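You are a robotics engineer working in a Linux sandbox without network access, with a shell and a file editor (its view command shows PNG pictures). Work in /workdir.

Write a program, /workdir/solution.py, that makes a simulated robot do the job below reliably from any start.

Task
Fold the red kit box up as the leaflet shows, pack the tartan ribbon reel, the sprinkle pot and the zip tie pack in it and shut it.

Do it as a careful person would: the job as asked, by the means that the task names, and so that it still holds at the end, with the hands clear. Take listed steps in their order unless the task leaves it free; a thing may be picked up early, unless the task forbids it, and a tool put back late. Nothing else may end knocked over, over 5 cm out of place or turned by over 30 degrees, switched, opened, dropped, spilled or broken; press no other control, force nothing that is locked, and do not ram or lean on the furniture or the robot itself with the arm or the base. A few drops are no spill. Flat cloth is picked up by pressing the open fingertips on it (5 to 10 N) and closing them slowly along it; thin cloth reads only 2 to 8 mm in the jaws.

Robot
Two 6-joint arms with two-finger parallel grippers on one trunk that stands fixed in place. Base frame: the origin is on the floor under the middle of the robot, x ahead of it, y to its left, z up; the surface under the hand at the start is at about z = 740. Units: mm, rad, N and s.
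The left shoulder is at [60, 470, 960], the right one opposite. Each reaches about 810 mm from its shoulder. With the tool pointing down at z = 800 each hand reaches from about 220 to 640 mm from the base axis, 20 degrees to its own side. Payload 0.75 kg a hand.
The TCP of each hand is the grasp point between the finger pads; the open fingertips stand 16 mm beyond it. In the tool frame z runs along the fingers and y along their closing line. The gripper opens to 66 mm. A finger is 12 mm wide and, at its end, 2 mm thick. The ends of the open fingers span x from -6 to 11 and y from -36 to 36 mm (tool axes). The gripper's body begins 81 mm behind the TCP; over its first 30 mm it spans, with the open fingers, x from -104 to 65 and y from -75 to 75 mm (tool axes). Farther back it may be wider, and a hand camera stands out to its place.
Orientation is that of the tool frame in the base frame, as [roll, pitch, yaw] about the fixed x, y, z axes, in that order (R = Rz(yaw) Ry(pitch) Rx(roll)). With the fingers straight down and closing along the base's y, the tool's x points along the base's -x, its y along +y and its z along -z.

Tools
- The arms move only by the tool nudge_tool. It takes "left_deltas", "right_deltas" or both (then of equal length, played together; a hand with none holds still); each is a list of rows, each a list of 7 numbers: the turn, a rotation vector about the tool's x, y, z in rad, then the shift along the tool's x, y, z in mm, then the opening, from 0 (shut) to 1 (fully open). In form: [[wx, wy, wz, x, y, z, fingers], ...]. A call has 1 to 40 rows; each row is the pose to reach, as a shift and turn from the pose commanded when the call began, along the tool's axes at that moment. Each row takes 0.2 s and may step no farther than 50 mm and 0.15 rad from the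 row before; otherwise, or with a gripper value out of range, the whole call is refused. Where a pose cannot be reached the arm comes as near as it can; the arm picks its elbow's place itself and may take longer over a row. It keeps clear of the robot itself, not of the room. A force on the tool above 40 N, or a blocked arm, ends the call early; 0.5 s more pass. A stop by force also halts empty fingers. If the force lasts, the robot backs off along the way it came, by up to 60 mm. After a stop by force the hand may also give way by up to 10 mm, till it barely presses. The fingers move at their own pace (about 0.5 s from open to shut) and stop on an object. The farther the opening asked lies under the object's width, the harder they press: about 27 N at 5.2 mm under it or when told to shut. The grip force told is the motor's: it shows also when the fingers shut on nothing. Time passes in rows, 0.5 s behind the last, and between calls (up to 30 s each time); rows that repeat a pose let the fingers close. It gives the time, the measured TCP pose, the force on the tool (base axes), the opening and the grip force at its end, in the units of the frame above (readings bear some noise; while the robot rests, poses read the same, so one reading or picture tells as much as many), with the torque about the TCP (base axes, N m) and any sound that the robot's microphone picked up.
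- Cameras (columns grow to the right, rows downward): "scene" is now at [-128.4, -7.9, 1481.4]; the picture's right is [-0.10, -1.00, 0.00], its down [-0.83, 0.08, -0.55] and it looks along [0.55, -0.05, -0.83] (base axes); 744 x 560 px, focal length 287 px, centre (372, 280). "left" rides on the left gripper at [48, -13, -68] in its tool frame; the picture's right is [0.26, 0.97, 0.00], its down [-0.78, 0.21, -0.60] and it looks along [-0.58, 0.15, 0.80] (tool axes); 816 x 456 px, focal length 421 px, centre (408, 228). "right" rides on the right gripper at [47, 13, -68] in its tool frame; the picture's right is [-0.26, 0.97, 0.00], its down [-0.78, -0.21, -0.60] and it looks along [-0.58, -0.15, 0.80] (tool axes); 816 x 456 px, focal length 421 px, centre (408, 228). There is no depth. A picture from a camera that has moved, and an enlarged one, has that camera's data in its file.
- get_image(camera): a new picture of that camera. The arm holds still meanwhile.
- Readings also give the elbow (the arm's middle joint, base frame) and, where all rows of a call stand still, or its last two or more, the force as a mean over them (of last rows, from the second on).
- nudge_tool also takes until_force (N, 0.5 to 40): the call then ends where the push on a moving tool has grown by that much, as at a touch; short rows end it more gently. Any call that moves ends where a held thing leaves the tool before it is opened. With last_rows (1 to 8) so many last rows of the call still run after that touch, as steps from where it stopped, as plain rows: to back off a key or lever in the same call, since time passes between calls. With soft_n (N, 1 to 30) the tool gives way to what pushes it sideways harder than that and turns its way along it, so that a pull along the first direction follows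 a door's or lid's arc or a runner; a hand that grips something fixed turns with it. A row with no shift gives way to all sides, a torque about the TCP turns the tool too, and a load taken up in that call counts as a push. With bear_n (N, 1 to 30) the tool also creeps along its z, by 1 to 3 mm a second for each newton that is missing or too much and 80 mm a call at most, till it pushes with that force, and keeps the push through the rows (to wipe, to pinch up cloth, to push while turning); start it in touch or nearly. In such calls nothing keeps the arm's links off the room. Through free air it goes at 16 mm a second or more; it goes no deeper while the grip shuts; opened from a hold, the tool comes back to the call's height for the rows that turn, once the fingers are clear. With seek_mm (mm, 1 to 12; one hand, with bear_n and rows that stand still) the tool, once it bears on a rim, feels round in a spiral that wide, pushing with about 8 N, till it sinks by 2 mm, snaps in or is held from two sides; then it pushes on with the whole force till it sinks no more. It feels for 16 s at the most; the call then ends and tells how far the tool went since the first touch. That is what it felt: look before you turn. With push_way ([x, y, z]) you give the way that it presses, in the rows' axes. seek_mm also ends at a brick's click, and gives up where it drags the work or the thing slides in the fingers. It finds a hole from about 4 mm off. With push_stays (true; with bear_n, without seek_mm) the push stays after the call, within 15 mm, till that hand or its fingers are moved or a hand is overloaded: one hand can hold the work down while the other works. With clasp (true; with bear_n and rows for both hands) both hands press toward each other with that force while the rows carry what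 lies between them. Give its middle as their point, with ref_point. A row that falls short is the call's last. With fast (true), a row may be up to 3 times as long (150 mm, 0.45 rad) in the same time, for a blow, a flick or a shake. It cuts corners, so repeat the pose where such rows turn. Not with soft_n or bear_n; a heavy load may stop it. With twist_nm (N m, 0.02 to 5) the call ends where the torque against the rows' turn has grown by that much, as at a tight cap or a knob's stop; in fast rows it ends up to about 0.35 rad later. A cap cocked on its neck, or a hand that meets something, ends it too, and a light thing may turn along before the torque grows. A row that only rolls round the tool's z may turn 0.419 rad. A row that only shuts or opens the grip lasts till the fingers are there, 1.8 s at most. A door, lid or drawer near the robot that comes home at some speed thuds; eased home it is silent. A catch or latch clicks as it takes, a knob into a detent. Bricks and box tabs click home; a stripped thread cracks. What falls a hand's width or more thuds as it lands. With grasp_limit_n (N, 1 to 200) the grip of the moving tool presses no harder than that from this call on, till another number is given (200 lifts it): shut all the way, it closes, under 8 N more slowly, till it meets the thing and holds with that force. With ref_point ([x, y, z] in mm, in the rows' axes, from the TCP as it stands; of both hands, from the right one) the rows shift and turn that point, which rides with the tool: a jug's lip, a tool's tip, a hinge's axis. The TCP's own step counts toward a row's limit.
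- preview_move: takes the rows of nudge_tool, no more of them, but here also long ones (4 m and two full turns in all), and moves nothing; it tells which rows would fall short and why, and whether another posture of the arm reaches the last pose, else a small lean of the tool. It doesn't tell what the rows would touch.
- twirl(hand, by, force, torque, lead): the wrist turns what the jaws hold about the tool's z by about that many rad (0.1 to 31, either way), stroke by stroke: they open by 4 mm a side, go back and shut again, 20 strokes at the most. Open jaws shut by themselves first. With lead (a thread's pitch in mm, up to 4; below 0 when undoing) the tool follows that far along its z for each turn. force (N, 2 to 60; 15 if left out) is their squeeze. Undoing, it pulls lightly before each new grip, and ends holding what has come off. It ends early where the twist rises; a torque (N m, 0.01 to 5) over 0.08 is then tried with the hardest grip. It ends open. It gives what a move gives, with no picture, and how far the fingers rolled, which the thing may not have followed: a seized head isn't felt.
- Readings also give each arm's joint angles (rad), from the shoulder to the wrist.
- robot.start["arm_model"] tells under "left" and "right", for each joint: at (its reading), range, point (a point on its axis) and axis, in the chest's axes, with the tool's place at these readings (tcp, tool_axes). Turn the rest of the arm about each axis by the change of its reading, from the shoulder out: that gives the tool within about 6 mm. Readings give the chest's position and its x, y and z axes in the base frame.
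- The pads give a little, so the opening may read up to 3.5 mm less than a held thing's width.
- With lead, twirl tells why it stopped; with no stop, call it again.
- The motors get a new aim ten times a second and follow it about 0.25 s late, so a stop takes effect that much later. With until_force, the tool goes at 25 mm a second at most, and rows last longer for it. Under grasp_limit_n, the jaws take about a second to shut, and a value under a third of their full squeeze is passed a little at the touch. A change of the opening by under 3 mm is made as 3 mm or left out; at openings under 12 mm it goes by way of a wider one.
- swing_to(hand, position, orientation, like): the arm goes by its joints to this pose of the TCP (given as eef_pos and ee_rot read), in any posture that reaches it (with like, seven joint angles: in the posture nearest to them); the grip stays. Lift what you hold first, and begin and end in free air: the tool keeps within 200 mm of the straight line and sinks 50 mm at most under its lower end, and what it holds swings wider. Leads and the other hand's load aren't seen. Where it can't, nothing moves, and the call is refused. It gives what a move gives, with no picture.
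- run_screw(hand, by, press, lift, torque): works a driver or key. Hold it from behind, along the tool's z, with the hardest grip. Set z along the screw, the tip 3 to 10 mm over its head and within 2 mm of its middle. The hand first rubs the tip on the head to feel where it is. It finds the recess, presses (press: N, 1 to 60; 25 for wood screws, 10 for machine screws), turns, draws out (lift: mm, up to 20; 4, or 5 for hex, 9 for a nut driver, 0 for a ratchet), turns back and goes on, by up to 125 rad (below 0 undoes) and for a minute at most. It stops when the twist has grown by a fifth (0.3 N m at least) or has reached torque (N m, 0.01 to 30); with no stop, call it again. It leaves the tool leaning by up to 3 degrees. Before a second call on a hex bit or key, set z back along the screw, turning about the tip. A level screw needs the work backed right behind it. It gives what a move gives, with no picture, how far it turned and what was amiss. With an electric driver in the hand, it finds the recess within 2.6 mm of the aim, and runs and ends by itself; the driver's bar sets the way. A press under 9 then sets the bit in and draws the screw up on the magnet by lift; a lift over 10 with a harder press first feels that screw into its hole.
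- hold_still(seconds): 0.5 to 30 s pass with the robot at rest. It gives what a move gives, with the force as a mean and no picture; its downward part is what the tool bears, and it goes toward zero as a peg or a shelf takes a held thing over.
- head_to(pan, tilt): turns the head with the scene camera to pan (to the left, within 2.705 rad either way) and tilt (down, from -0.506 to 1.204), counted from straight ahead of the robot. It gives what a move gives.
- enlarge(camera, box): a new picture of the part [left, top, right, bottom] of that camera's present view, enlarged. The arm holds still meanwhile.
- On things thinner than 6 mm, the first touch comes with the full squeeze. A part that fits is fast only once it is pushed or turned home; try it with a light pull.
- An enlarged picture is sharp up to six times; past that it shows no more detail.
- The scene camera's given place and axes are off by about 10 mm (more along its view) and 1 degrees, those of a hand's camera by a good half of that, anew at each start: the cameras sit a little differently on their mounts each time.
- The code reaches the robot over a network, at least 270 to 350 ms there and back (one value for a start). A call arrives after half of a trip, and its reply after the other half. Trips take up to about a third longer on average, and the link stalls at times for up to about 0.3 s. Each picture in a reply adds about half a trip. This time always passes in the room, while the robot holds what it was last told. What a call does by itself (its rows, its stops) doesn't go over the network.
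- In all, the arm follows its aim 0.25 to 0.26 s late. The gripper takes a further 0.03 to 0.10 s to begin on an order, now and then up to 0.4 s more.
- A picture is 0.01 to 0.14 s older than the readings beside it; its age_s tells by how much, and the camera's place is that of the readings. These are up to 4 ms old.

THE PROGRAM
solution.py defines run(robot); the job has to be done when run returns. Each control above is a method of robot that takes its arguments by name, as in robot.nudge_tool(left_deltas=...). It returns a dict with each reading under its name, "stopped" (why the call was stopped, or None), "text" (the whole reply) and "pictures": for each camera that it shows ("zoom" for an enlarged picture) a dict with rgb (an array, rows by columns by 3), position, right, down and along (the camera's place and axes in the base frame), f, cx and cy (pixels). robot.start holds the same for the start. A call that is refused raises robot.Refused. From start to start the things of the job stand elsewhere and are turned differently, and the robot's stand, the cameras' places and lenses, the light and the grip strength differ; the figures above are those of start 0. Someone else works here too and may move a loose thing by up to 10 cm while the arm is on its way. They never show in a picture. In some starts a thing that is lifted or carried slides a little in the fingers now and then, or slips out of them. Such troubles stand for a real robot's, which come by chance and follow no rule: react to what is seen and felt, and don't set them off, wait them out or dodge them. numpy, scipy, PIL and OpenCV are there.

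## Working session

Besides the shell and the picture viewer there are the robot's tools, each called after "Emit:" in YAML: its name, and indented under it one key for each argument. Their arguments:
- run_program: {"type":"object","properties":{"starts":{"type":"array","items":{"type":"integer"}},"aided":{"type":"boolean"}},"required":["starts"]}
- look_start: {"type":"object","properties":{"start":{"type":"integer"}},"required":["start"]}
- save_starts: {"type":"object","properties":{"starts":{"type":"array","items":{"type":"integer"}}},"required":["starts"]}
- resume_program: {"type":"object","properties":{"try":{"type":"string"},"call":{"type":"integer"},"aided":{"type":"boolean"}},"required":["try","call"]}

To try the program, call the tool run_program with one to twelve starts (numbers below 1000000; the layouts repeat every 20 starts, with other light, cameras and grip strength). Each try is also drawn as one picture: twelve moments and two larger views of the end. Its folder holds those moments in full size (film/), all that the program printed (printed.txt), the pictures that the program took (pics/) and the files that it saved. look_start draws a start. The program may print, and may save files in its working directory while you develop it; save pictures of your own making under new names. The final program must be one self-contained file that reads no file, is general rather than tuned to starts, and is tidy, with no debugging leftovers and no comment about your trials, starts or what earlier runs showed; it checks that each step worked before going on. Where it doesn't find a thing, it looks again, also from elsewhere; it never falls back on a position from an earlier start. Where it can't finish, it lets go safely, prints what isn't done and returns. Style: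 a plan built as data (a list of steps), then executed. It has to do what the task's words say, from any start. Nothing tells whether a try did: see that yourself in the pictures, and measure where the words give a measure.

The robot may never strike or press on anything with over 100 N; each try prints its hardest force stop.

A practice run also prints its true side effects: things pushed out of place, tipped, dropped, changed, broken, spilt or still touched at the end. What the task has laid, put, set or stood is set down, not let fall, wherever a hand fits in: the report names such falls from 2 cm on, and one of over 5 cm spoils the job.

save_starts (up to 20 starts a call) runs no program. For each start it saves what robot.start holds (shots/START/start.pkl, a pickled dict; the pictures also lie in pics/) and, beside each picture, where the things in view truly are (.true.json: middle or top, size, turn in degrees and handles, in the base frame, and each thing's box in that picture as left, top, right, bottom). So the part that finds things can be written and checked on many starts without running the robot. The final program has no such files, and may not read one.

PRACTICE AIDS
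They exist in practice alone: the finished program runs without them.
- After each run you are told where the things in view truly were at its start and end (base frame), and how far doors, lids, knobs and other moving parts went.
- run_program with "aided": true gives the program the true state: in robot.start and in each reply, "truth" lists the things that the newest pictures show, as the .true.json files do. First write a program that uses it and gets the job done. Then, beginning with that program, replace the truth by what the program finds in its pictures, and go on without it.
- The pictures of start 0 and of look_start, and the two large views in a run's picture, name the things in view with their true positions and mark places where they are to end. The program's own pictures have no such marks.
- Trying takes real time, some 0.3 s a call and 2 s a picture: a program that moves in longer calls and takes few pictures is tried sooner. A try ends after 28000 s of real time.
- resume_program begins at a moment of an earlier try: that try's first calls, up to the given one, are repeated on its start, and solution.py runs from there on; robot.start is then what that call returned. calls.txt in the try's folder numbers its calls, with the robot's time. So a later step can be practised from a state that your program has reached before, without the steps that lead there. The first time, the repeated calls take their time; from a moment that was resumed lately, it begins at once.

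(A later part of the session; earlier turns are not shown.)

```bash
cd /workdir && cat src/g_plan.py
```

```text
# ---------------------------------------------------------------------------- planning and moving
# A stroke is a list of keys in the box frame: a tool pose, the opening, the force to push
# with, the mm to go in a row and the rows to rest. A choice is one way to make a stroke.

Key = namedtuple('Key', 'T gap push step rest', defaults=(NOTHING, 6, 0))
Choice = namedtuple('Choice', 'cost hand keys tag spheres', defaults=(None,))
ASIDE = {'left': pose(DOWN, (340, 260, 960)), 'right': pose(DOWN, (340, -380, 960))}
PARKED = {'left': pose(DOWN, (330, 480, 1000)), 'right': pose(DOWN, (330, -560, 1000))}


def key(R, point, touch, *rest, **named):
    """The key that has the tool's point touch at a point of the box frame."""
    return Key(pose(R, np.asarray(point, float) - R @ touch), *rest, **named)


def lifted(k, height, step=12):
    return k._replace(T=shifted(k.T, height * UP), push=NOTHING, step=step, rest=0)


def drawn_back(k, length, step=12):
    return k._replace(T=shifted(k.T, -length * k.T[:3, 2]), push=NOTHING, step=step, rest=0)


def low_corner(R):
    """The x of the fingertip's edge that is lowest at this orientation."""
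    return TIP_X[0] if R[2, 0] > 0.02 else TIP_X[1] if R[2, 0] < -0.02 else tip()[0]


def leaning(lean, toward, flip):
    """The tool leaning back toward a bearing, with the jaws across the lean."""
    way = np.array([cos(toward), sin(toward), 0])
    return frame(-way * tan(lean) - UP, flip * cross(UP, way))


def bearing(B, hand, spot):
    """The direction of the hand's shoulder from a spot, in the box frame."""
    d = apply(inv(B), SHOULDER[hand])[:2] - spot
    return np.degrees(np.arctan2(d[1], d[0]))


def strain(q):
    """How awkward a posture is; infinite where it is of no use."""
    if margin(q) < 0.1 or q[2] < 0.5 or q[4] < 0.25:
        return np.inf
    excess = ((1.2 - q[2]) / 0.35, (0.55 - q[4]) / 0.2, (0.35 - margin(q)) / 0.2,
              (abs(q[3]) - 0.8) / 0.6)
    return sum(max(0, e) ** 2 for e in excess)


class Room:
    """What the hands keep clear of when the box stands at B, but for the things to touch."""

    def __init__(self, job, B, touch=(), least=4):
        self.B, self.least = B, least
        blocks = [b for name, b in {**job.things, **job.items}.items() if name not in touch]
        self.things = len(blocks)
        blocks += [block._replace(pose=B @ block.pose) for block in job.packed.values()]
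        for name, F in zip(NAMES, places(job.angles)):
            corners = CORNERS[name]
            if name not in touch and apply(F, corners)[:, 2].max() > 6:
                blocks.append(Block(B @ F, corners.min(0), corners.max(0) + CARD * UP))
        self.poses, self.low, self.high = (np.array(column) for column in zip(*blocks))

    def distances(self, points):
        local = (points - self.poses[:, None, :3, 3]) @ self.poses[:, :3, :3]
        return block_distance(local, self.low[:, None], self.high[:, None]).min(1)

    def box_gap(self, angles):
        return self.distances(box_points(self.B, angles))[:self.things].min()

    def hand_gap(self, hand, T, gap):
        points = apply(T, hand_points(hand, gap))
        return min(self.distances(points).min(), points[24:, 2].min() - TABLE)

    def rate(self, choice):
        """The choice with the cost of its postures added, or None if it cannot be made."""
        postures, cost, gap = [], 0, np.inf
        for k in choice.keys:
            q = ik(choice.hand, self.B @ k.T)
            cost = max(cost, strain(q))
            if cost == np.inf or postures and np.abs(q - postures[-1]).max() > 1.5:
                return None
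            postures.append(q)
        some = [*zip(postures, choice.keys)][::-max(1, len(postures) // 8)]
        for _, k in some + [(None, choice.keys[0])]:
            gap = min(gap, self.hand_gap(choice.hand, self.B @ k.T, k.gap))
            if gap < self.least:
                return None
        return choice._replace(cost=choice.cost + cost + (max(0, 16 - gap) / 6) ** 2,
                               spheres=[(q, k.gap) for q, k in some])

    def rank(self, choices, count=60):
        best = sorted(filter(None, map(self.rate, choices)), key=lambda c: c.cost)[:count]
        return [c._replace(spheres=np.concatenate([arm_spheres(c.hand, *s) for s in c.spheres]))
                for c in best]


def best_pair(first, second, mismatch=lambda a, b: 0):
    """The cheapest two choices that the two hands can make together: cost and the two."""
    best = (np.inf, None, None)
    for a, b in product(first, second):
        cost = a.cost + b.cost + mismatch(a.tag, b.tag)
        if a.hand != b.hand and cost < best[0]:
            gap = sphere_gap(a.spheres, b.spheres)
            cost += np.inf if gap < 6 else (max(0, 35 - gap) / 12) ** 2
            best = min(best, (cost, a, b), key=lambda option: option[0])
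    return best


def route(job, hand, T, gap):
    """A free way to T, as the poses up and across, and those down."""
    room, other, start = Room(job, job.box), job.arms[OTHER[hand]].spheres(), job.arms[hand].goal()
    random = np.random.default_rng(job.attempt)
    detours = [[], [ASIDE[hand]], [PARKED[hand]]] + [
        [shifted(between(start, T, random.uniform()), random.uniform((-120, -150, 0), (60, 150, 160)))]
        for _ in range(40)]

    def free(poses, least):
        return all(room.hand_gap(hand, P, gap) > least for P in poses)

    for clear, vias, height in product((14 if job.calibrated else 30, 5), detours,
                                       (810, 840, 870, 910, 960, 1020, 1080)):
        ends = [shifted(E, max(0, height - E[2, 3]) * UP) for E in (start, *vias, T)]
        postures = [ik(hand, E) for E in ends]
        if any(margin(q) < 0.06 or q[2] < 0.3 for q in postures):
            continue
        across = []
        for a, b in zip(postures, postures[1:]):
            n = max(np.abs(b - a).max() / 0.11, count_steps(fk(hand, a), fk(hand, b), 38, 0.125))
            across += list(np.linspace(a, b, int(n) + 2)[1:])
        up, down = line(start, ends[0], 25, 0.1), line(ends[-1], T, 22, 0.1)
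        if (free((fk(hand, q) for q in across[:-1]), clear)
                and all(sphere_gap(arm_spheres(hand, q, gap), other) > 8 for q in across[:-1])
                and all(free(leg, min(clear, room.hand_gap(hand, E, gap)) - 5)
                        for leg, E in ((up, start), (down, T)))):
            return up + [fk(hand, q) for q in across], down
    raise Stuck(f'there is no free way for the {hand} hand')


def go(job, hand, T, gap, check=None):
    """Takes a hand through free air to T; check is called before it comes down."""
    arm = job.arms[hand]
    if np.abs(arm.solve(T) - arm.q).max() < 0.06:
        return stroke(job, hand, [Key(inv(job.box) @ T, gap, step=8)])
    across, down = route(job, hand, T, max(gap, arm.gap))
    path = [(P, arm.gap if k < 2 else gap, NOTHING) for k, P in enumerate(across + down)]
    arm.trim = np.zeros(6)
    if check:
        job.play({hand: path[:len(across)]})
        check()
        path = path[len(across):]
    job.play({hand: path})


def reach(job, hand, keys, check=None):
    go(job, hand, job.box @ keys[0].T, keys[0].gap, check)


def strokes(job, keys, braced=False, **options):
    """Takes each hand through its keys, all in the same time.

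    In a braced stroke of one hand, the other, which holds the box down, pushes against it.
    """
    paths = {}
    for hand in keys:
        arm = job.arms[hand]
        arm.trim, path = np.zeros(6), [(arm.goal(), arm.gap, arm.push)]
        for k in keys[hand]:
            (A, gap, push), T, force = path[-1], job.box @ k.T, job.box[:3, :3] @ k.push
            n = max(count_steps(A, T, k.step, k.step / 90), int(norm(force - push) / 6 + .99))
            path += [(between(A, T, t), gap + (k.gap - gap) * t, push + (force - push) * t)
                     for t in np.minimum(np.arange(1, n + 1 + k.rest) / n, 1)]
        paths[hand] = path[1:]
        if braced:
            holder = job.arms[OTHER[hand]]
            paths[holder.hand] = [
                (holder.goal(), holder.gap, holder.push * UP - 0.6 * push * (X + Y))
                for *_, push in path[1:]]
    n = max(map(len, paths.values()))
    job.play({hand: [path[int(np.ceil((k + 1) * len(path) / n)) - 1] for k in range(n)]
              for hand, path in paths.items()}, **options)


def stroke(job, hand, keys, **options):
    strokes(job, {hand: keys}, **options)


def present(job, hand):
    """The key that a hand is at."""
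    arm = job.arms[hand]
    return Key(inv(job.box) @ arm.goal(), arm.gap, job.box[:3, :3].T @ arm.push)


def shortfall(job, hand):
    """By how much the fingertips have fallen short of their goal, in the box frame."""
    goal, there = apply(job.arms[hand].goal(), tip()), apply(job.where(hand), tip())
    return job.box[:3, :3].T @ (goal - there)


def settle(job, hand, tolerance=2, tries=2):
    """Leans on the joints until the hand is where it is meant to be."""
    arm = job.arms[hand]
    for _ in range(tries):
        if norm(shortfall(job, hand)) < tolerance:
            break
        arm.trim = np.clip(arm.trim + arm.q - job.joints(hand), -.05, .05)
        job.play({hand: [(arm.goal(), arm.gap, arm.push)] * 2})


def let_go(job, *hands):
    """Eases off whichever of the hands is pressing, and lifts it."""
    for hand in hands:
        if norm(job.arms[hand].push) > 0:
            k = present(job, hand)
            stroke(job, hand, [lifted(k, 0), lifted(k, 25)])


def park(job, *hands):
    let_go(job, *hands)
    for hand in sorted(hands, key=lambda h: -job.arms[h].goal()[2, 3]):
        if count_steps(job.arms[hand].goal(), PARKED[hand], 20, 0.2) > 1:
            go(job, hand, PARKED[hand], job.arms[hand].gap)


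def back_off(job):
    """Frees both hands after a mishap and brings them to their parking places."""
    for hand, arm in job.arms.items():
        k = Key(inv(job.box) @ job.where(hand), max(arm.gap, 30), rest=2)
        if job.where(hand)[2, 3] < 980:
            for keys in ([k, drawn_back(k, 45, 9)], [k, lifted(k, 45)], [k]):
                try:
                    stroke(job, hand, keys, grasp_limit_n=200)
                    break
                except Stuck:
                    arm.q = job.joints(hand)
    for hand in SIGN:
        try:
            park(job, hand)
        except Stuck:
            job.arms[hand].q = job.joints(hand)
        job.swing(hand, PARKED[hand])


def measure(job, guesses):
    """Looks at creases, and takes the hands out of the view until the first can be seen."""
    idle = [hand for hand in SIGN if not job.arms[hand].push.any()]
    for hands in ((), idle[:1], idle, SIGN):
        park(job, *hands)
        try:
            if job.look(guesses) >= set(list(guesses)[:1]):
                return
        except Stuck:
            pass
    raise Stuck('the box cannot be made out')


# ---------------------------------------------------------------------------- holding and sliding

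def press_keys(R, spot, gap, force, level=CARD):
    touch = (low_corner(R), 0, TIP_Z)
    return [key(R, (*spot, level + 19), touch, gap), key(R, (*spot, level + 1), touch, gap),
            key(R, (*spot, level), touch, gap, -force * UP)]


def holds(job, B, hands, spots):
    """The ways to hold the box down with open fingertips at one of the spots (x, y, force)."""
    room, found, lightest = Room(job, B), [], min(spot[2] for spot in spots)
    for hand, (*spot, force) in product(hands, spots):
        found += room.rank([
            Choice((lean / 45) ** 2 + (force - lightest) / 3, hand,
                   press_keys(leaning(lean, bearing(B, hand, spot) + swing, flip), spot, 60, force),
                   spot)
            for lean, swing, flip in product((12, 24, 34, 44), (-45, -20, 0, 25), (1, -1))], 14)
    return sorted(found, key=lambda choice: choice.cost)


def make_way(job, choice):
    """Takes the other hand off if it stands where this choice needs room."""
    other = OTHER[choice.hand]
    let_go(job, *SIGN)
    if sphere_gap(job.arms[other].spheres(), choice.spheres) < 30:
        go(job, other, ASIDE[other], job.arms[other].gap)


def hold_down(job, hold):
    make_way(job, hold)
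    reach(job, hold.hand, hold.keys, job.check_box)
    stroke(job, hold.hand, hold.keys[1:3])
    job.check_box()


def sliders(job, goal):
    """Where to press to slide the box: with one hand if it needn't turn, or else with both."""
    room, arrived, ranked = Room(job, job.box), Room(job, goal), []
    reaches = {'left': (-30, -65) + (-130, -180) * int(job.angles['front wall'] < 5),
               'right': (30, 65) + (130, 230) * int(job.angles['back wall'] < 5)}
    turning = abs(heading(inv(job.box) @ goal)) > 0.1
    for hand, ys in reaches.items():
        choices = []
        for spot, lean, swing, flip in product(product((-55, 0, 55), ys), (6, 20, 35, 45),
                                               (-45, 0, 45), (1, -1)):
            R = leaning(lean, bearing(job.box, hand, spot) + swing, flip)
            cost = (lean / 30) ** 2 + (-abs(spot[1]) if turning else np.hypot(*spot)) / 150
            choices.append(Choice(cost, hand, press_keys(R, spot, 0, 11), spot))
        ranked.append(room.rank(filter(None, map(arrived.rate, choices)), 40))
    if turning:
        return list(filter(None, best_pair(*ranked)[1:]))
    return sorted(ranked[0] + ranked[1], key=lambda choice: choice.cost)[:1]


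def slide(job, goal, choices):
    """Slides the box over the table under the fingertips."""
    hands, start = [choice.hand for choice in choices], job.box
    make_way(job, choices[0])
    for choice in choices:
        reach(job, choice.hand, choice.keys, job.check_box if choice is choices[-1] else None)
    strokes(job, {choice.hand: choice.keys[1:] for choice in choices})
    for _ in range(3):
        if len(hands) == 1:
            goal = pose(job.box[:3, :3], goal[:3, 3])
        way = line(np.eye(4), inv(job.box) @ goal, 25, 0.1)
        strokes(job, {hand: [k._replace(T=M @ k.T, step=12) for M in way]
                      for hand in hands for k in [present(job, hand)]})
        job.box = goal
        job.look()
        if count_steps(job.box, goal, 4, 0.02) == 1 or count_steps(job.box, start, 4, 0.02) == 1:
            break
    eased = {hand: k._replace(T=shifted(k.T, -shortfall(job, hand) * (1, 1, 0)))
             for hand in hands for k in [present(job, hand)]}
    strokes(job, {hand: [k._replace(push=k.push / 2), lifted(k, 0), lifted(k, 25)]
                  for hand, k in eased.items()})


def arrange(job, home, planner, later={}, ease=1.5, enough=9):
    """Gives the planner's choices, after sliding the box near home if that serves them.

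    later holds crease angles that also need room; ease is what it is worth not to slide.
    """
    def remoteness(B):
        turned = heading(B) % 360 - 180
        return (((B[0, 3] - home[0]) / 28) ** 2 + ((B[1, 3] - home[1]) / 70) ** 2
                + (turned / 7) ** 2)

    def clearance(B):
        room = Room(job, B)
        return min(room.box_gap(job.angles), room.box_gap({**job.angles, **later}))

    def better_place(yaws):
        best, effort, goal, tried = plan[0] + remoteness(job.box) - ease, plan[0], None, 0
        grid = product(home[0] + np.arange(-90, 31, 15), home[1] + np.arange(-180, 31, 12), yaws)
        for B in sorted((on_table(*spot) for spot in grid), key=remoteness):
            if effort < enough and remoteness(B) + effort > best or tried > 24 and best < np.inf:
                break
            if remoteness(B) < best and clearance(B) > 5:
                there, tried = planner(B)[0], tried + 1
                cost = there + remoteness(B) + max(0, 14 - clearance(B)) / 3
                if cost < best:
                    best, effort, goal = cost, there, B
        return goal

    plan, now = planner(job.box) if clearance(job.box) > 1 else (np.inf,), heading(job.box) % 360
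    for yaws in ([now if abs(now - yaw) < 2 else yaw for yaw in range(150, 201, 10)], [now]):
        goal = better_place(yaws)
        choices = goal is not None and sliders(job, goal)
        if choices:
            slide(job, goal, choices)
            plan = planner(job.box)
        if choices or goal is None:
            break
    if plan[0] == np.inf:
        raise Stuck('the hands find no postures for it')
    return plan[1:]


def with_holder(job, work, touch, hands, spots, mismatch=lambda a, b: 0, least=4):
    """A planner for a stroke of one hand while the other holds the box down."""
    def planner(B):
        ranked = Room(job, B, touch, least).rank(work(B) if callable(work) else work)
        helpers = [hand for hand in hands if any(choice.hand != hand for choice in ranked)]
        return best_pair(ranked, holds(job, B, helpers, spots), mismatch)
    return planner
```

```bash
cd /workdir && cat src/h_calib.py src/i_walls.py
```

```text
# ---------------------------------------------------------------------------- calibration

Sighting = namedtuple('Sighting', 'view points pixels normals')
LOOSE = np.array([.03, .03, .06, 25, 25, 15])


def misfit(sighting, camera):
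    view, points, pixels, normals = sighting
    return ((view.project(camera, points) - pixels) * normals).sum(1)


def finger_outline(view, mount, gap):
    """Points on the fingers' outline as their hand's camera sees it, and the way out of it."""
    points, normals = [], []
    for side in (1, -1):
        corners = np.array([(x, side * (gap / 2 + y), TIP_Z - d) for d in (0, 38)
                            for x in (TIP_X[0] - .365 * d, TIP_X[1] + .194 * d)
                            for y in (.103 * d - .19, 1.56 + .459 * d)])
        pixels = view.project(mount, corners)
        hull = cv2.convexHull(np.float32(pixels), returnPoints=False)[:, 0]
        for a, b in zip(hull, np.roll(hull, -1)):
            n = int(min(norm(pixels[b] - pixels[a]) / 3, 25)) * (min(a, b) < 4)
            normal = unit((pixels[b] - pixels[a])[::-1] * (1, -1))
            points += [corners[a] + (corners[b] - corners[a]) * (k + .5) / n for k in range(n)]
            normals += [normal * np.sign(normal @ (pixels[a] - pixels.mean(0)))] * n
    return np.array(points), np.array(normals)


def finger_sighting(view, light, mount, gap, reach):
    points, normals = finger_outline(view, mount, gap)
    pixels = view.project(mount, points)
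    across = sample(light, pixels[:, None]
                    + np.arange(-reach - 4, reach + 4.5)[:, None] * normals[:, None])
    good = (across[:, :-6] < 75) & (across[:, 6:] > across[:, :-6] + 30)
    offset, found = peaks(across[:, 4:-2] - across[:, 2:-4], good, 4 * reach)
    found &= view.inside(pixels, reach)
    pixels = pixels + offset[:, None] * normals
    return Sighting(view, points[found], pixels[found], normals[found])


def fit_mount(arm, groups):
    """Finds how the camera truly sits on its hand, from groups of (view, opening).

    In the mean of the views with one opening, the dark fingers stand out from all else.
    """
    view = groups[0][0][0]
    means = [(np.mean([v.rgb.max(2) for v, _ in group], 0), np.mean([gap for _, gap in group]))
             for group in groups]
    shifts, merit = np.array(list(product(np.arange(-24, 25, 2.0), repeat=3))), 0
    for light, gap in means:
        points, normals = finger_outline(view, arm.told_mount, gap)
        pixels = view.project(arm.told_mount, points - shifts[:, None] @ arm.told_mount[:3, :3].T)
        inner, outer = (np.clip(sample(light, pixels + d * normals), 55, 100) for d in (-7, 7))
        merit += (outer - inner).mean(1)
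    x, spread = np.r_[NOTHING, shifts[np.argmax(merit)]], np.repeat((.012, 8), 3)
    for reach in (14, 6, 3):
        seen = [finger_sighting(view, light, arm.told_mount @ twist(x), gap, reach)
                for light, gap in means]

        def errors(x):
            return np.concatenate([misfit(s, arm.told_mount @ twist(x)) for s in seen] + [x / spread])
        x = least_squares(errors, x, x_scale=spread, loss='cauchy', f_scale=reach / 4).x
    arm.mount = arm.told_mount @ twist(x)


def fit_arms(job, sightings, rough):
    """Finds the blank's place and the arms' joint offsets from (hand, joints, sighting)."""
    spread = np.r_[15, 15, 1.7, np.tile([.02] * 6 + [.005, .005, .001, 2, 2, 1], 2)]

    def unpack(x):
        box = on_table(*(x[:3] + (rough[0, 3], rough[1, 3], heading(rough))))
        return box, {hand: (y[:6], twist(y[6:])) for hand, y in zip(SIGN, x[3:].reshape(2, 12))}

    def errors(x):
        box, arms = unpack(x)
        return np.concatenate([
            misfit(s, inv(box) @ fk(hand, q + arms[hand][0]) @ arms[hand][1] @ job.arms[hand].mount)
            * np.sqrt(12 / len(s.points)) for hand, q, s in sightings] + [0.7 * x / spread])

    solution = least_squares(errors, 0 * spread, x_scale=spread, loss='soft_l1')
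    job.box, arms = unpack(solution.x)
    for hand, arm in job.arms.items():
        arm.offsets, arm.tool = arms[hand]
    return np.sqrt((solution.fun ** 2).sum() / 12 / len(sightings))


def vantage_points(job, hand, count=8):
    """Varied poses from which the hand's camera sees much of the blank's outline."""
    random, room = np.random.default_rng(job.attempt), Room(job, job.box, least=35)
    outline, found = box_points(job.box, FLAT)[OUTLINE[3]], []
    for _ in range(6000):
        R = turn(UP, random.uniform(0, 360)) @ turn(X, random.uniform(0, 35))
        R = R @ turn(UP, random.uniform(0, 360)) @ DOWN
        T = pose(R, random.uniform((-130, -200, 70), (130, 200, 170)))
        seen = apply(inv(job.box @ T @ job.arms[hand].mount), outline)
        u, v = (seen[:, :2] / np.maximum(seen[:, 2:], 1)).T
        shown = (np.abs(u) < .95) & (v > -.53) & (v < np.where(np.abs(u) < .3, .53, -.28))
        choice = shown.sum() > 28 and room.rate(Choice(0, hand, [Key(T, FULL_GAP)], None))
        if choice and choice.cost < 2.5 and margin(ik(hand, job.box @ shifted(T, 70 * UP))) > 0.2:
            found.append((job.box @ T, ik(hand, job.box @ T)))
            if len(found) == 60:
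                break
    if len(found) < count:
        raise Stuck(f'the {hand} hand cannot look at the blank')
    known, chosen = np.eye(6) * 1e-3, []
    for _ in range(count):
        gains = [J.T @ J for J in (jacobian(hand, q) * np.repeat((1, .1), 3)[:, None]
                                   for _, q in found)]
        best = int(np.argmax([np.linalg.slogdet(known + gain)[1] for gain in gains]))
        known += gains[best]
        chosen.append(found.pop(best))
    return [T for T, _ in sorted(chosen, key=lambda pair: pair[1][5])]


def find_blank(job):
    """Finds the flat blank, turning the head if need be; gives its view and the camera over it."""
    pan, tilt = job.reply['head pan, tilt']
    for turned in (None, (0, 0.95), (0.5, 0.95), (-0.5, 0.95), (pan, tilt)):
        if turned:
            job.call('head_to', pan=float(turned[0]), tilt=float(turned[1]))
        for B in search(job.overview(), FLAT, (400, -100), range(0, 360, 5)):
            view = job.zoom(box_points(B, FLAT), 12)
            fit = view.refine(inv(B) @ view.camera, FLAT, LOOSE, 0, (40, 24, 12, 6, 3, 3))
            if fit.share > 0.7:
                B = view.camera @ inv(fit.camera)
                job.box = on_table(B[0, 3], B[1, 3], heading(B))
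                return view, fit.camera
    raise Stuck('the flat blank is not to be seen')


def set_scene_camera(job, view, over_box):
    """Corrects the scene camera so that it sees the blank where that is known to be."""
    correction = inv(view.camera) @ job.box @ over_box
    job.scene_mount = job.scene_mount @ correction
    job.scene.camera, view.camera = job.scene.camera @ correction, view.camera @ correction


def survey(job):
    """Finds the things around the box that hands and box have to keep clear of."""
    view = job.overview()
    job.things = {'platform': PLATFORM, **dict(enumerate(red_heaps(view, job.box)))}
    for name, shape, xs, ys, least in (('leaflet', LEAFLET, (430, 780), (-480, 230), 0.45),
                                       ('tray', TRAY, (260, 660), (-80, 480), 0.6)):
        spans = np.arange(*xs, 7.0), np.arange(*ys, 7.0), np.arange(-30, 31, 3.0)
        block, merit = spot_shape(view, shape, spans, (6, 3, 3))
        if merit > least:
            job.things[name] = block
    spot_items(job, ITEMS, job.things['tray'].pose[:2, 3] if 'tray' in job.things else (420, 200))


def sight_blank(job, hand, joints, view, reaches):
    """The blank's outline in a hand camera's view, as a list of one sighting or none."""
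    arm = job.arms[hand]
    camera = inv(job.box) @ fk(hand, joints + arm.offsets) @ arm.tool @ arm.mount
    fit = view.refine(camera, FLAT, 2 * LOOSE, 0, reaches)
    edges = view.match(view.edges(fit.camera, FLAT), 3)
    found = Sighting(view, edges.point, edges.pixel, edges.normal)
    return [(hand, joints, found)] * int(fit.share > 0.75)


def calibrate(job):
    """Finds the blank, and from its outline the errors of both arms and all three cameras."""
    for hand in SIGN:
        job.swing(hand, PARKED[hand])
    view, over_box = find_blank(job)
    set_scene_camera(job, view, over_box)
    survey(job)
    rough, shots, sightings = job.box, [], []
    for hand in ('right', 'left'):
        fingers = []
        for k, T in enumerate(vantage_points(job, hand)):
            go(job, hand, T, 40 if k % 2 else FULL_GAP)
            job.wait(0.6)
            shots.append((hand, job.joints(hand), job.hand_view(hand)))
            fingers.append((shots[-1][2], job.reading(hand, 'opening')))
        park(job, hand)
        fit_mount(job.arms[hand], (fingers[::2], fingers[1::2]))
    for shot in shots:
        sightings += sight_blank(job, *shot, (70, 45, 25, 12, 6, 4))
        if len(sightings) > 1:
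            fit_arms(job, sightings, rough)
    sightings = sum((sight_blank(job, *shot, (16, 8, 4)) for shot in shots), [])
    if min(sum(seen[0] == hand for seen in sightings) for hand in SIGN) < 6:
        raise Stuck('a hand camera saw too little of it')
    error = fit_arms(job, sightings, rough)
    if max(norm(arm.tool[:3, 3]) for arm in job.arms.values()) > 6:
        raise Stuck('what the hand cameras saw does not fit together')
    set_scene_camera(job, view, over_box)
    before = job.box
    job.look()
    if count_steps(before, job.box, 2.5, 0.012) > 1 or error > 2.5:
        raise Moved('the blank did not lie still')
    job.calibrated = True
    survey(job)
# ---------------------------------------------------------------------------- sides and ears
# A flat panel offers nothing to grip. One finger's inner face is pressed against its edge
# and lifts it by friction; the crease keeps enough of that bend for the tip to get under.

OVERBEND = {'side': (156, 168), 'ear': (147, 156), 'wing': (160, 170), 'flap': (105, 125)}


def overbend(job, name):
    """How far to bend a crease so that it springs back to its angle; farther with each try."""
    first, most = OVERBEND[name.split()[-1]]
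    return min(first + 5 * job.attempt, most)


def scooper(u, lean, flip, tilt=4.5):
    """Makes keys for the finger whose inner face pushes an edge that points along u."""
    R = frame(-u * tan(tilt) - cross(UP, u) * tan(lean) - UP, flip * u)

    def make(p, push=NOTHING, step=6, gap=62, rest=0):
        touch = (low_corner(R), flip * gap / 2, TIP_Z)
        return key(R, (p[0], p[1], max(p[2], -1)), touch, gap, push, step, rest)
    return make


def arc(u, angle):
    return cos(angle) * u + sin(angle) * UP


def crack_keys(make, hinge, u, length, force):
    """Lifts a flat panel by the friction at its edge."""
    edge = hinge + length * u - 2.5 * UP
    keys = [make(edge + 7 * u + 32 * UP), make(edge + 7 * u, -3 * UP, 5, rest=1),
            make(edge, -force / 2 * u - 3 * UP, 2), make(edge, -force * u - 2 * UP, 2)]
    for a, step in ((75 / length, 0.5), (300 / length, 2.3),
                    *product((7, 13, 19, 25, 32), [length / 22])):
        out, normal = arc(u, a), arc(u, a + 90)
        push = min(1, a / 13) * 230 / length * normal - force * (1 - a / 120) * out
        keys.append(make(hinge + length * out - 2.3 * normal, push, step))
    return keys


def behind(F, edge, u, depth, tilt=4.5):
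    """Where a fingertip bears a panel (pose F, lying along u when flat), and its way to push."""
    out, normal = F[:3, :3] @ u, F[:3, 2]
    if out @ u < sin(tilt + 1):
        return apply(F, edge) - depth * out, normal
    return apply(F, edge) - depth * arc(u, 89 - tilt), arc(u, 184.5 - tilt)


def side_strokes(side, y, later, lean, flip, now=0, top=156, force=18):
    """The strokes that crack a side's crease, leave its edge, bend it over and come back."""
    u, name = SIGN[side] * X, f'{side} side'
    make, edge = scooper(u, SIGN[side] * lean, flip), 146.6 * u + later * Y

    def at(a):
        return behind(place(name, {name: a}), edge, u, 11)

    crack = crack_keys(make, 96.4 * u + y * Y + CARD / 2 * UP, u, 50.2, force)
    leave = [crack[-1]._replace(push=crack[-1].push / 4), crack[0]._replace(step=8)]
    if now < 25:
        over = [make(edge + 7 * u + 30 * UP), make(edge + 7 * u - UP, -2 * UP, 5, rest=1),
                make(edge - UP, -8 * u - UP, 3)]
    else:
        over = [make(at(now)[0] + 10 * u + z * UP, gap=44) for z in (36, 0)]
    for a, push in ((20, 9), (30, 8), (45, 7), (60, 6), (75, 6), (90, 6), (105, 7), (120, 8),
                    (135, 8), (top, 9)):
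        point, way = at(a)
        over += [make(point, push * way, 5, 62 - a / 6)] * int(a > now)
    back = [make(point, step=10, gap=40) for point in
            (at(125)[0], at(100)[0], at(78)[0], 116 * u + later * Y + 66 * UP)]
    return crack, leave, over, back


def fold_side(job, side):
    name, ys = f'{side} side', (-80, -40, 0, 40, 80)
    now, top = job.angles[name], overbend(job, name)
    tags = [(hand, (y, np.clip(y + on * SIGN[hand], -85, 85), lean * SIGN[hand], flip))
            for hand, y, on, lean, flip in product(SIGN, ys, (0, 45), (0, 4, 8), (1, -1))]
    work = [Choice((tag[2] / 3) ** 2 + abs(tag[1] - tag[0]) / 60, hand,
                   sum(side_strokes(side, *tag, now, top)[2 * int(now > 3):], []), tag)
            for hand, tag in tags]
    planner = with_holder(job, work, family(name), SIGN, [(-45 * SIGN[side], y, 21) for y in ys],
                          lambda tag, spot: ((tag[0] - spot[1]) / 20) ** 2, least=2)
    work, hold = arrange(job, (385 + 15 * SIGN[side], -90), planner, {name: 90})
    hold_down(job, hold)
    for force in (18, 20, 22, 24) * int(now <= 3):
        crack, leave = side_strokes(side, *work.tag, force=force)[:2]
        reach(job, work.hand, crack)
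        stroke(job, work.hand, crack[1:], braced=True)
        borne = job.reading(work.hand, 'grasp_force') > 0.8
        stroke(job, work.hand, leave, braced=True)
        job.look()
        if borne:
            break
    over, back = side_strokes(side, *work.tag, now, top)[2:]
    reach(job, work.hand, over)
    stroke(job, work.hand, over[1:], braced=True)
    settle(job, work.hand)
    job.wait(12)
    stroke(job, work.hand, back, braced=True)
    job.angles.update(zip(family(name), (90, -30, -30)))


def ear_keys(side, end, toward, first, last, flip, now, top):
    """Pushes an ear round, low down, while the tool leans toward a side and turns along."""
    s, e = SIGN[side], 1 if end == 'back' else -1

    def way(a):
        return np.array([-s * sin(a), e * cos(a), 0])

    def at(a, z, step=7, rest=0):
        yaw = np.interp(a, (10, 120), (first, last))
        askew, normal = max(a, 0) - yaw, way(max(a, 0) + 90)
        clear = 0.14 + (0.38 if flip * s * e * askew > 0 else 0.23) * abs(sin(askew))
        R = frame(toward + normal * max(0, clear - toward @ normal) - UP, -flip * way(yaw + 90))
        point = (s * 96.4, e * 98.3, z + 12) + 42 * way(a) - 3 * way(a + 90)
        return key(R, point, tip(58, flip), 58, step=step, rest=rest)

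    keys = [at(now - 20, 56), at(now - 20, 5)]
    keys += [at(a, np.interp(a, (50, top), (5, -3))) for a in np.linspace(now, top, 10)]
    return keys + [at(top, -4, rest=20), at(120, -6), at(95, -8), at(66, -8), at(66, 56, 12)]


def fold_ear(job, side, end):
    name, s, e = f'{side} {end} ear', SIGN[side], 1 if end == 'back' else -1

    def work(B):
        for hand, first, last, lean, flip in product(SIGN, (0, 20), (60, 75, 88), (0, 20, 35),
                                                     (1, -1)):
            a = bearing(B, hand, (96 * s, 98 * e))
            keys = ear_keys(side, end, -tan(lean) * np.array([cos(a), sin(a), 0]), first, last,
                            flip, job.angles[name], overbend(job, name))
            yield Choice(abs(last - 75) / 30 + (lean / 25) ** 2, hand, keys, None)

    levers = {(x, y): np.hypot(x - 96 * s, y - 98 * e)
              for x, y in product((-50, 0, 50), (-130, -55, 0, 55))}
    spots = [(*spot, max(7, lever / 10 - 12)) for spot, lever in levers.items() if lever > 110]
    planner = with_holder(job, work, (name, f'{side} side'), SIGN, spots)
    work, hold = arrange(job, (370, -90), planner, ease=3)
    hold_down(job, hold)
    reach(job, work.hand, work.keys)
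    stroke(job, work.hand, work.keys[1:])


# ---------------------------------------------------------------------------- the rolled front wall

FRONT = ROLL + ('right front ear', 'left front ear')
BASE_SPOTS = list(product((0, 20, 45), (30, 65), [15]))


def rolled(angles):
    return place('inner wall', dict(zip(ROLL, angles)))


def front_keys(x, lean, flip, tilt):
    """Gets under the inner wall's edge and pushes the front panels up, tilting on the way."""
    end = 210.5 if 35 < abs(x) < 71 else 207.5

    def at(angles, depth, force, step):
        tilted = np.interp(sum(angles), (19, 74), (4.5, tilt))
        point, way = behind(rolled(angles), (x, -end, 0), -Y, depth + end - 207.5, tilted)
        return scooper(-Y, lean, flip, tilted)(point, force * way + min(force, 1.5) * UP, step)

    make = scooper(-Y, lean, flip)
    keys = [make((x, -end - 9, 40)), make((x, -end - 9, -1), -3 * UP, 6, rest=1),
            make((x, -end, -1), 8 * Y - 2 * UP, 2)]
    keys += [at(*stage) for stage in (
        ((3, 1, 1), 1, 9, 2), ((10, 5, 4), 2, 9, 4), ((22, 14, 8), 4, 7, 6), ((40, 24, 10), 8, 5, 7),
        ((56, 30, 10), 12, 4, 7), ((68, 36, 10), 14, 4, 7),
        ((45, 26, 6), 14, 0, 12), ((26, 20, 2), 14, 0, 12), ((12, 14, 0), 14, 0, 12))]
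    return keys + [make((x, -end - 12, 50), step=12)]


def front_is_up(job):
    return job.angles['front wall'] + job.angles['wall top'] > 20


def raise_front(job):
    work = [Choice((lean / 4) ** 2 + (x / 60) ** 2 + tilt / 30, 'left',
                   front_keys(x, lean, flip, tilt), x)
            for x, lean, flip, tilt in product((-20, 0, 20, 53), (0, 4, 8), (1, -1), (4.5, 22, 38))]
    planner = with_holder(job, work, FRONT, ['right'], BASE_SPOTS,
                          lambda x, spot: ((x - spot[0]) / 20) ** 2)
    work, hold = arrange(job, (360, -90), planner)
    hold_down(job, hold)
    for _ in range(3):
        reach(job, 'left', work.keys)
        stroke(job, 'left', work.keys[1:], braced=True)
        job.look({'front wall': (0, 45), 'wall top': (0, 24)})
        if front_is_up(job):
            break


def jaws(outer, inner, tilt, flip, push=NOTHING, step=5):
    """The key with the fingertips at two points and the tool tilted about the line between."""
    y = unit(np.subtract(inner, outer))
    R = turn(y, tilt) @ frame(y * y[2] - UP, flip * y)
    return key(R, np.add(outer, inner) / 2, tip(), norm(np.subtract(inner, outer)), push, step)


def tuck_keys(x, tilt, flip, sprung):
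    """One finger stands the front wall up; the other rolls the inner wall over and down."""
    def astride(inner, lean, gap, push=NOTHING, step=6):
        return jaws(inner - gap * arc(Y, lean), inner, tilt, flip, push, step)

    stages = [((25, 30, 0), 30, 38, 30, 2), ((45, 38, 0), 32, 45, 54, 2),
              ((65, 42, 2), 36, 45, 54, 2), ((83, 46, 4), 38, 45, 54, 2),
              ((86, 56, 8), 35, 35, 52, 3), ((84, 64, 16), 32, 22, 54, 4),
              ((83, 70, 28), 32, 12, 56, 6)]
    if sprung:
        keys, stages = [astride(np.array([x, -104, z]), 40, 62) for z in (120, 78)], stages[4:]
    else:
        keys = [astride(np.array([x, *p]), 24, 0.5, step=9) for p in ((-205, 80), (-200, 34))]
    for angles, down, lean, gap, force in stages:
        F = rolled(angles)
        keys.append(astride(apply(F, (x, -159.5 - down, 0)), lean, gap, force * unit(F[:3, 2] - UP)))
    for y, z, slope, force in ((-66, 37, 2, 7), (-66, 24, 3, 7), (-66, 12, 3, 7), (-66, 3, 3, 5),
                               (-80, 3, 2, 1), (-92, 3, 1, 0)):
        keys.append(jaws((x, -105, z + slope), (x, y, z), tilt, flip, -force * UP, 4))
    return keys + [keys[-1]._replace(gap=0, rest=5)]


def roll_is_down(job):
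    return job.angles['front wall'] > 82 and job.angles['wall top'] > 60


def tuck_front(job):
    """Rolls the wall top over and the inner wall down until its tabs sink into their slots."""
    sprung = sum(job.angles[name] for name in ROLL) > 100
    work = [Choice((x / 20) ** 2 + (tilt / 12) ** 2, 'left', tuck_keys(x, tilt, flip, sprung), x)
            for x, tilt, flip in product((0, 20), (0, 12, -12, 22, -22), (1, -1))]
    work, hold = arrange(job, (360, -90), with_holder(job, work, FRONT, ['right'], BASE_SPOTS))
    hold_down(job, hold)
    reach(job, 'left', work.keys)
    stroke(job, 'left', work.keys[1:])
    pinch = work.keys[-1]
    for squeeze in (6, 4, 3, 2):
        stroke(job, 'left', [pinch._replace(rest=9)], grasp_limit_n=squeeze)
    stroke(job, 'left', [pinch._replace(gap=30, rest=2)])
    stroke(job, 'left', [lifted(pinch._replace(gap=30), 68)], grasp_limit_n=200)
    job.angles.update(zip(ROLL, (90, 82, 98)))


def click_front(job):
    """Presses on the wall top until both tabs have clicked home."""
    x = (0, 53, -53)[job.attempt % 3]
    work = [Choice((tilt / 15) ** 2 + (turned / 40) ** 2, 'left',
                   press_keys(turn(UP, turned) @ jaws(-Y, Y, tilt, flip).T[:3, :3], (x, -98.5), 0,
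                              18 + job.attempt, 54), None)
            for tilt, turned, flip in product((0, 12, -12, 24, -24), (0, 30, -30), (1, -1))]
    work, hold = arrange(job, (360, -90), with_holder(job, work, FRONT, ['right'], BASE_SPOTS),
                         ease=8)
    reach(job, 'left', work.keys)
    stroke(job, 'left', [work.keys[0]._replace(rest=3), *work.keys[1:]])
    let_go(job, 'left')
```

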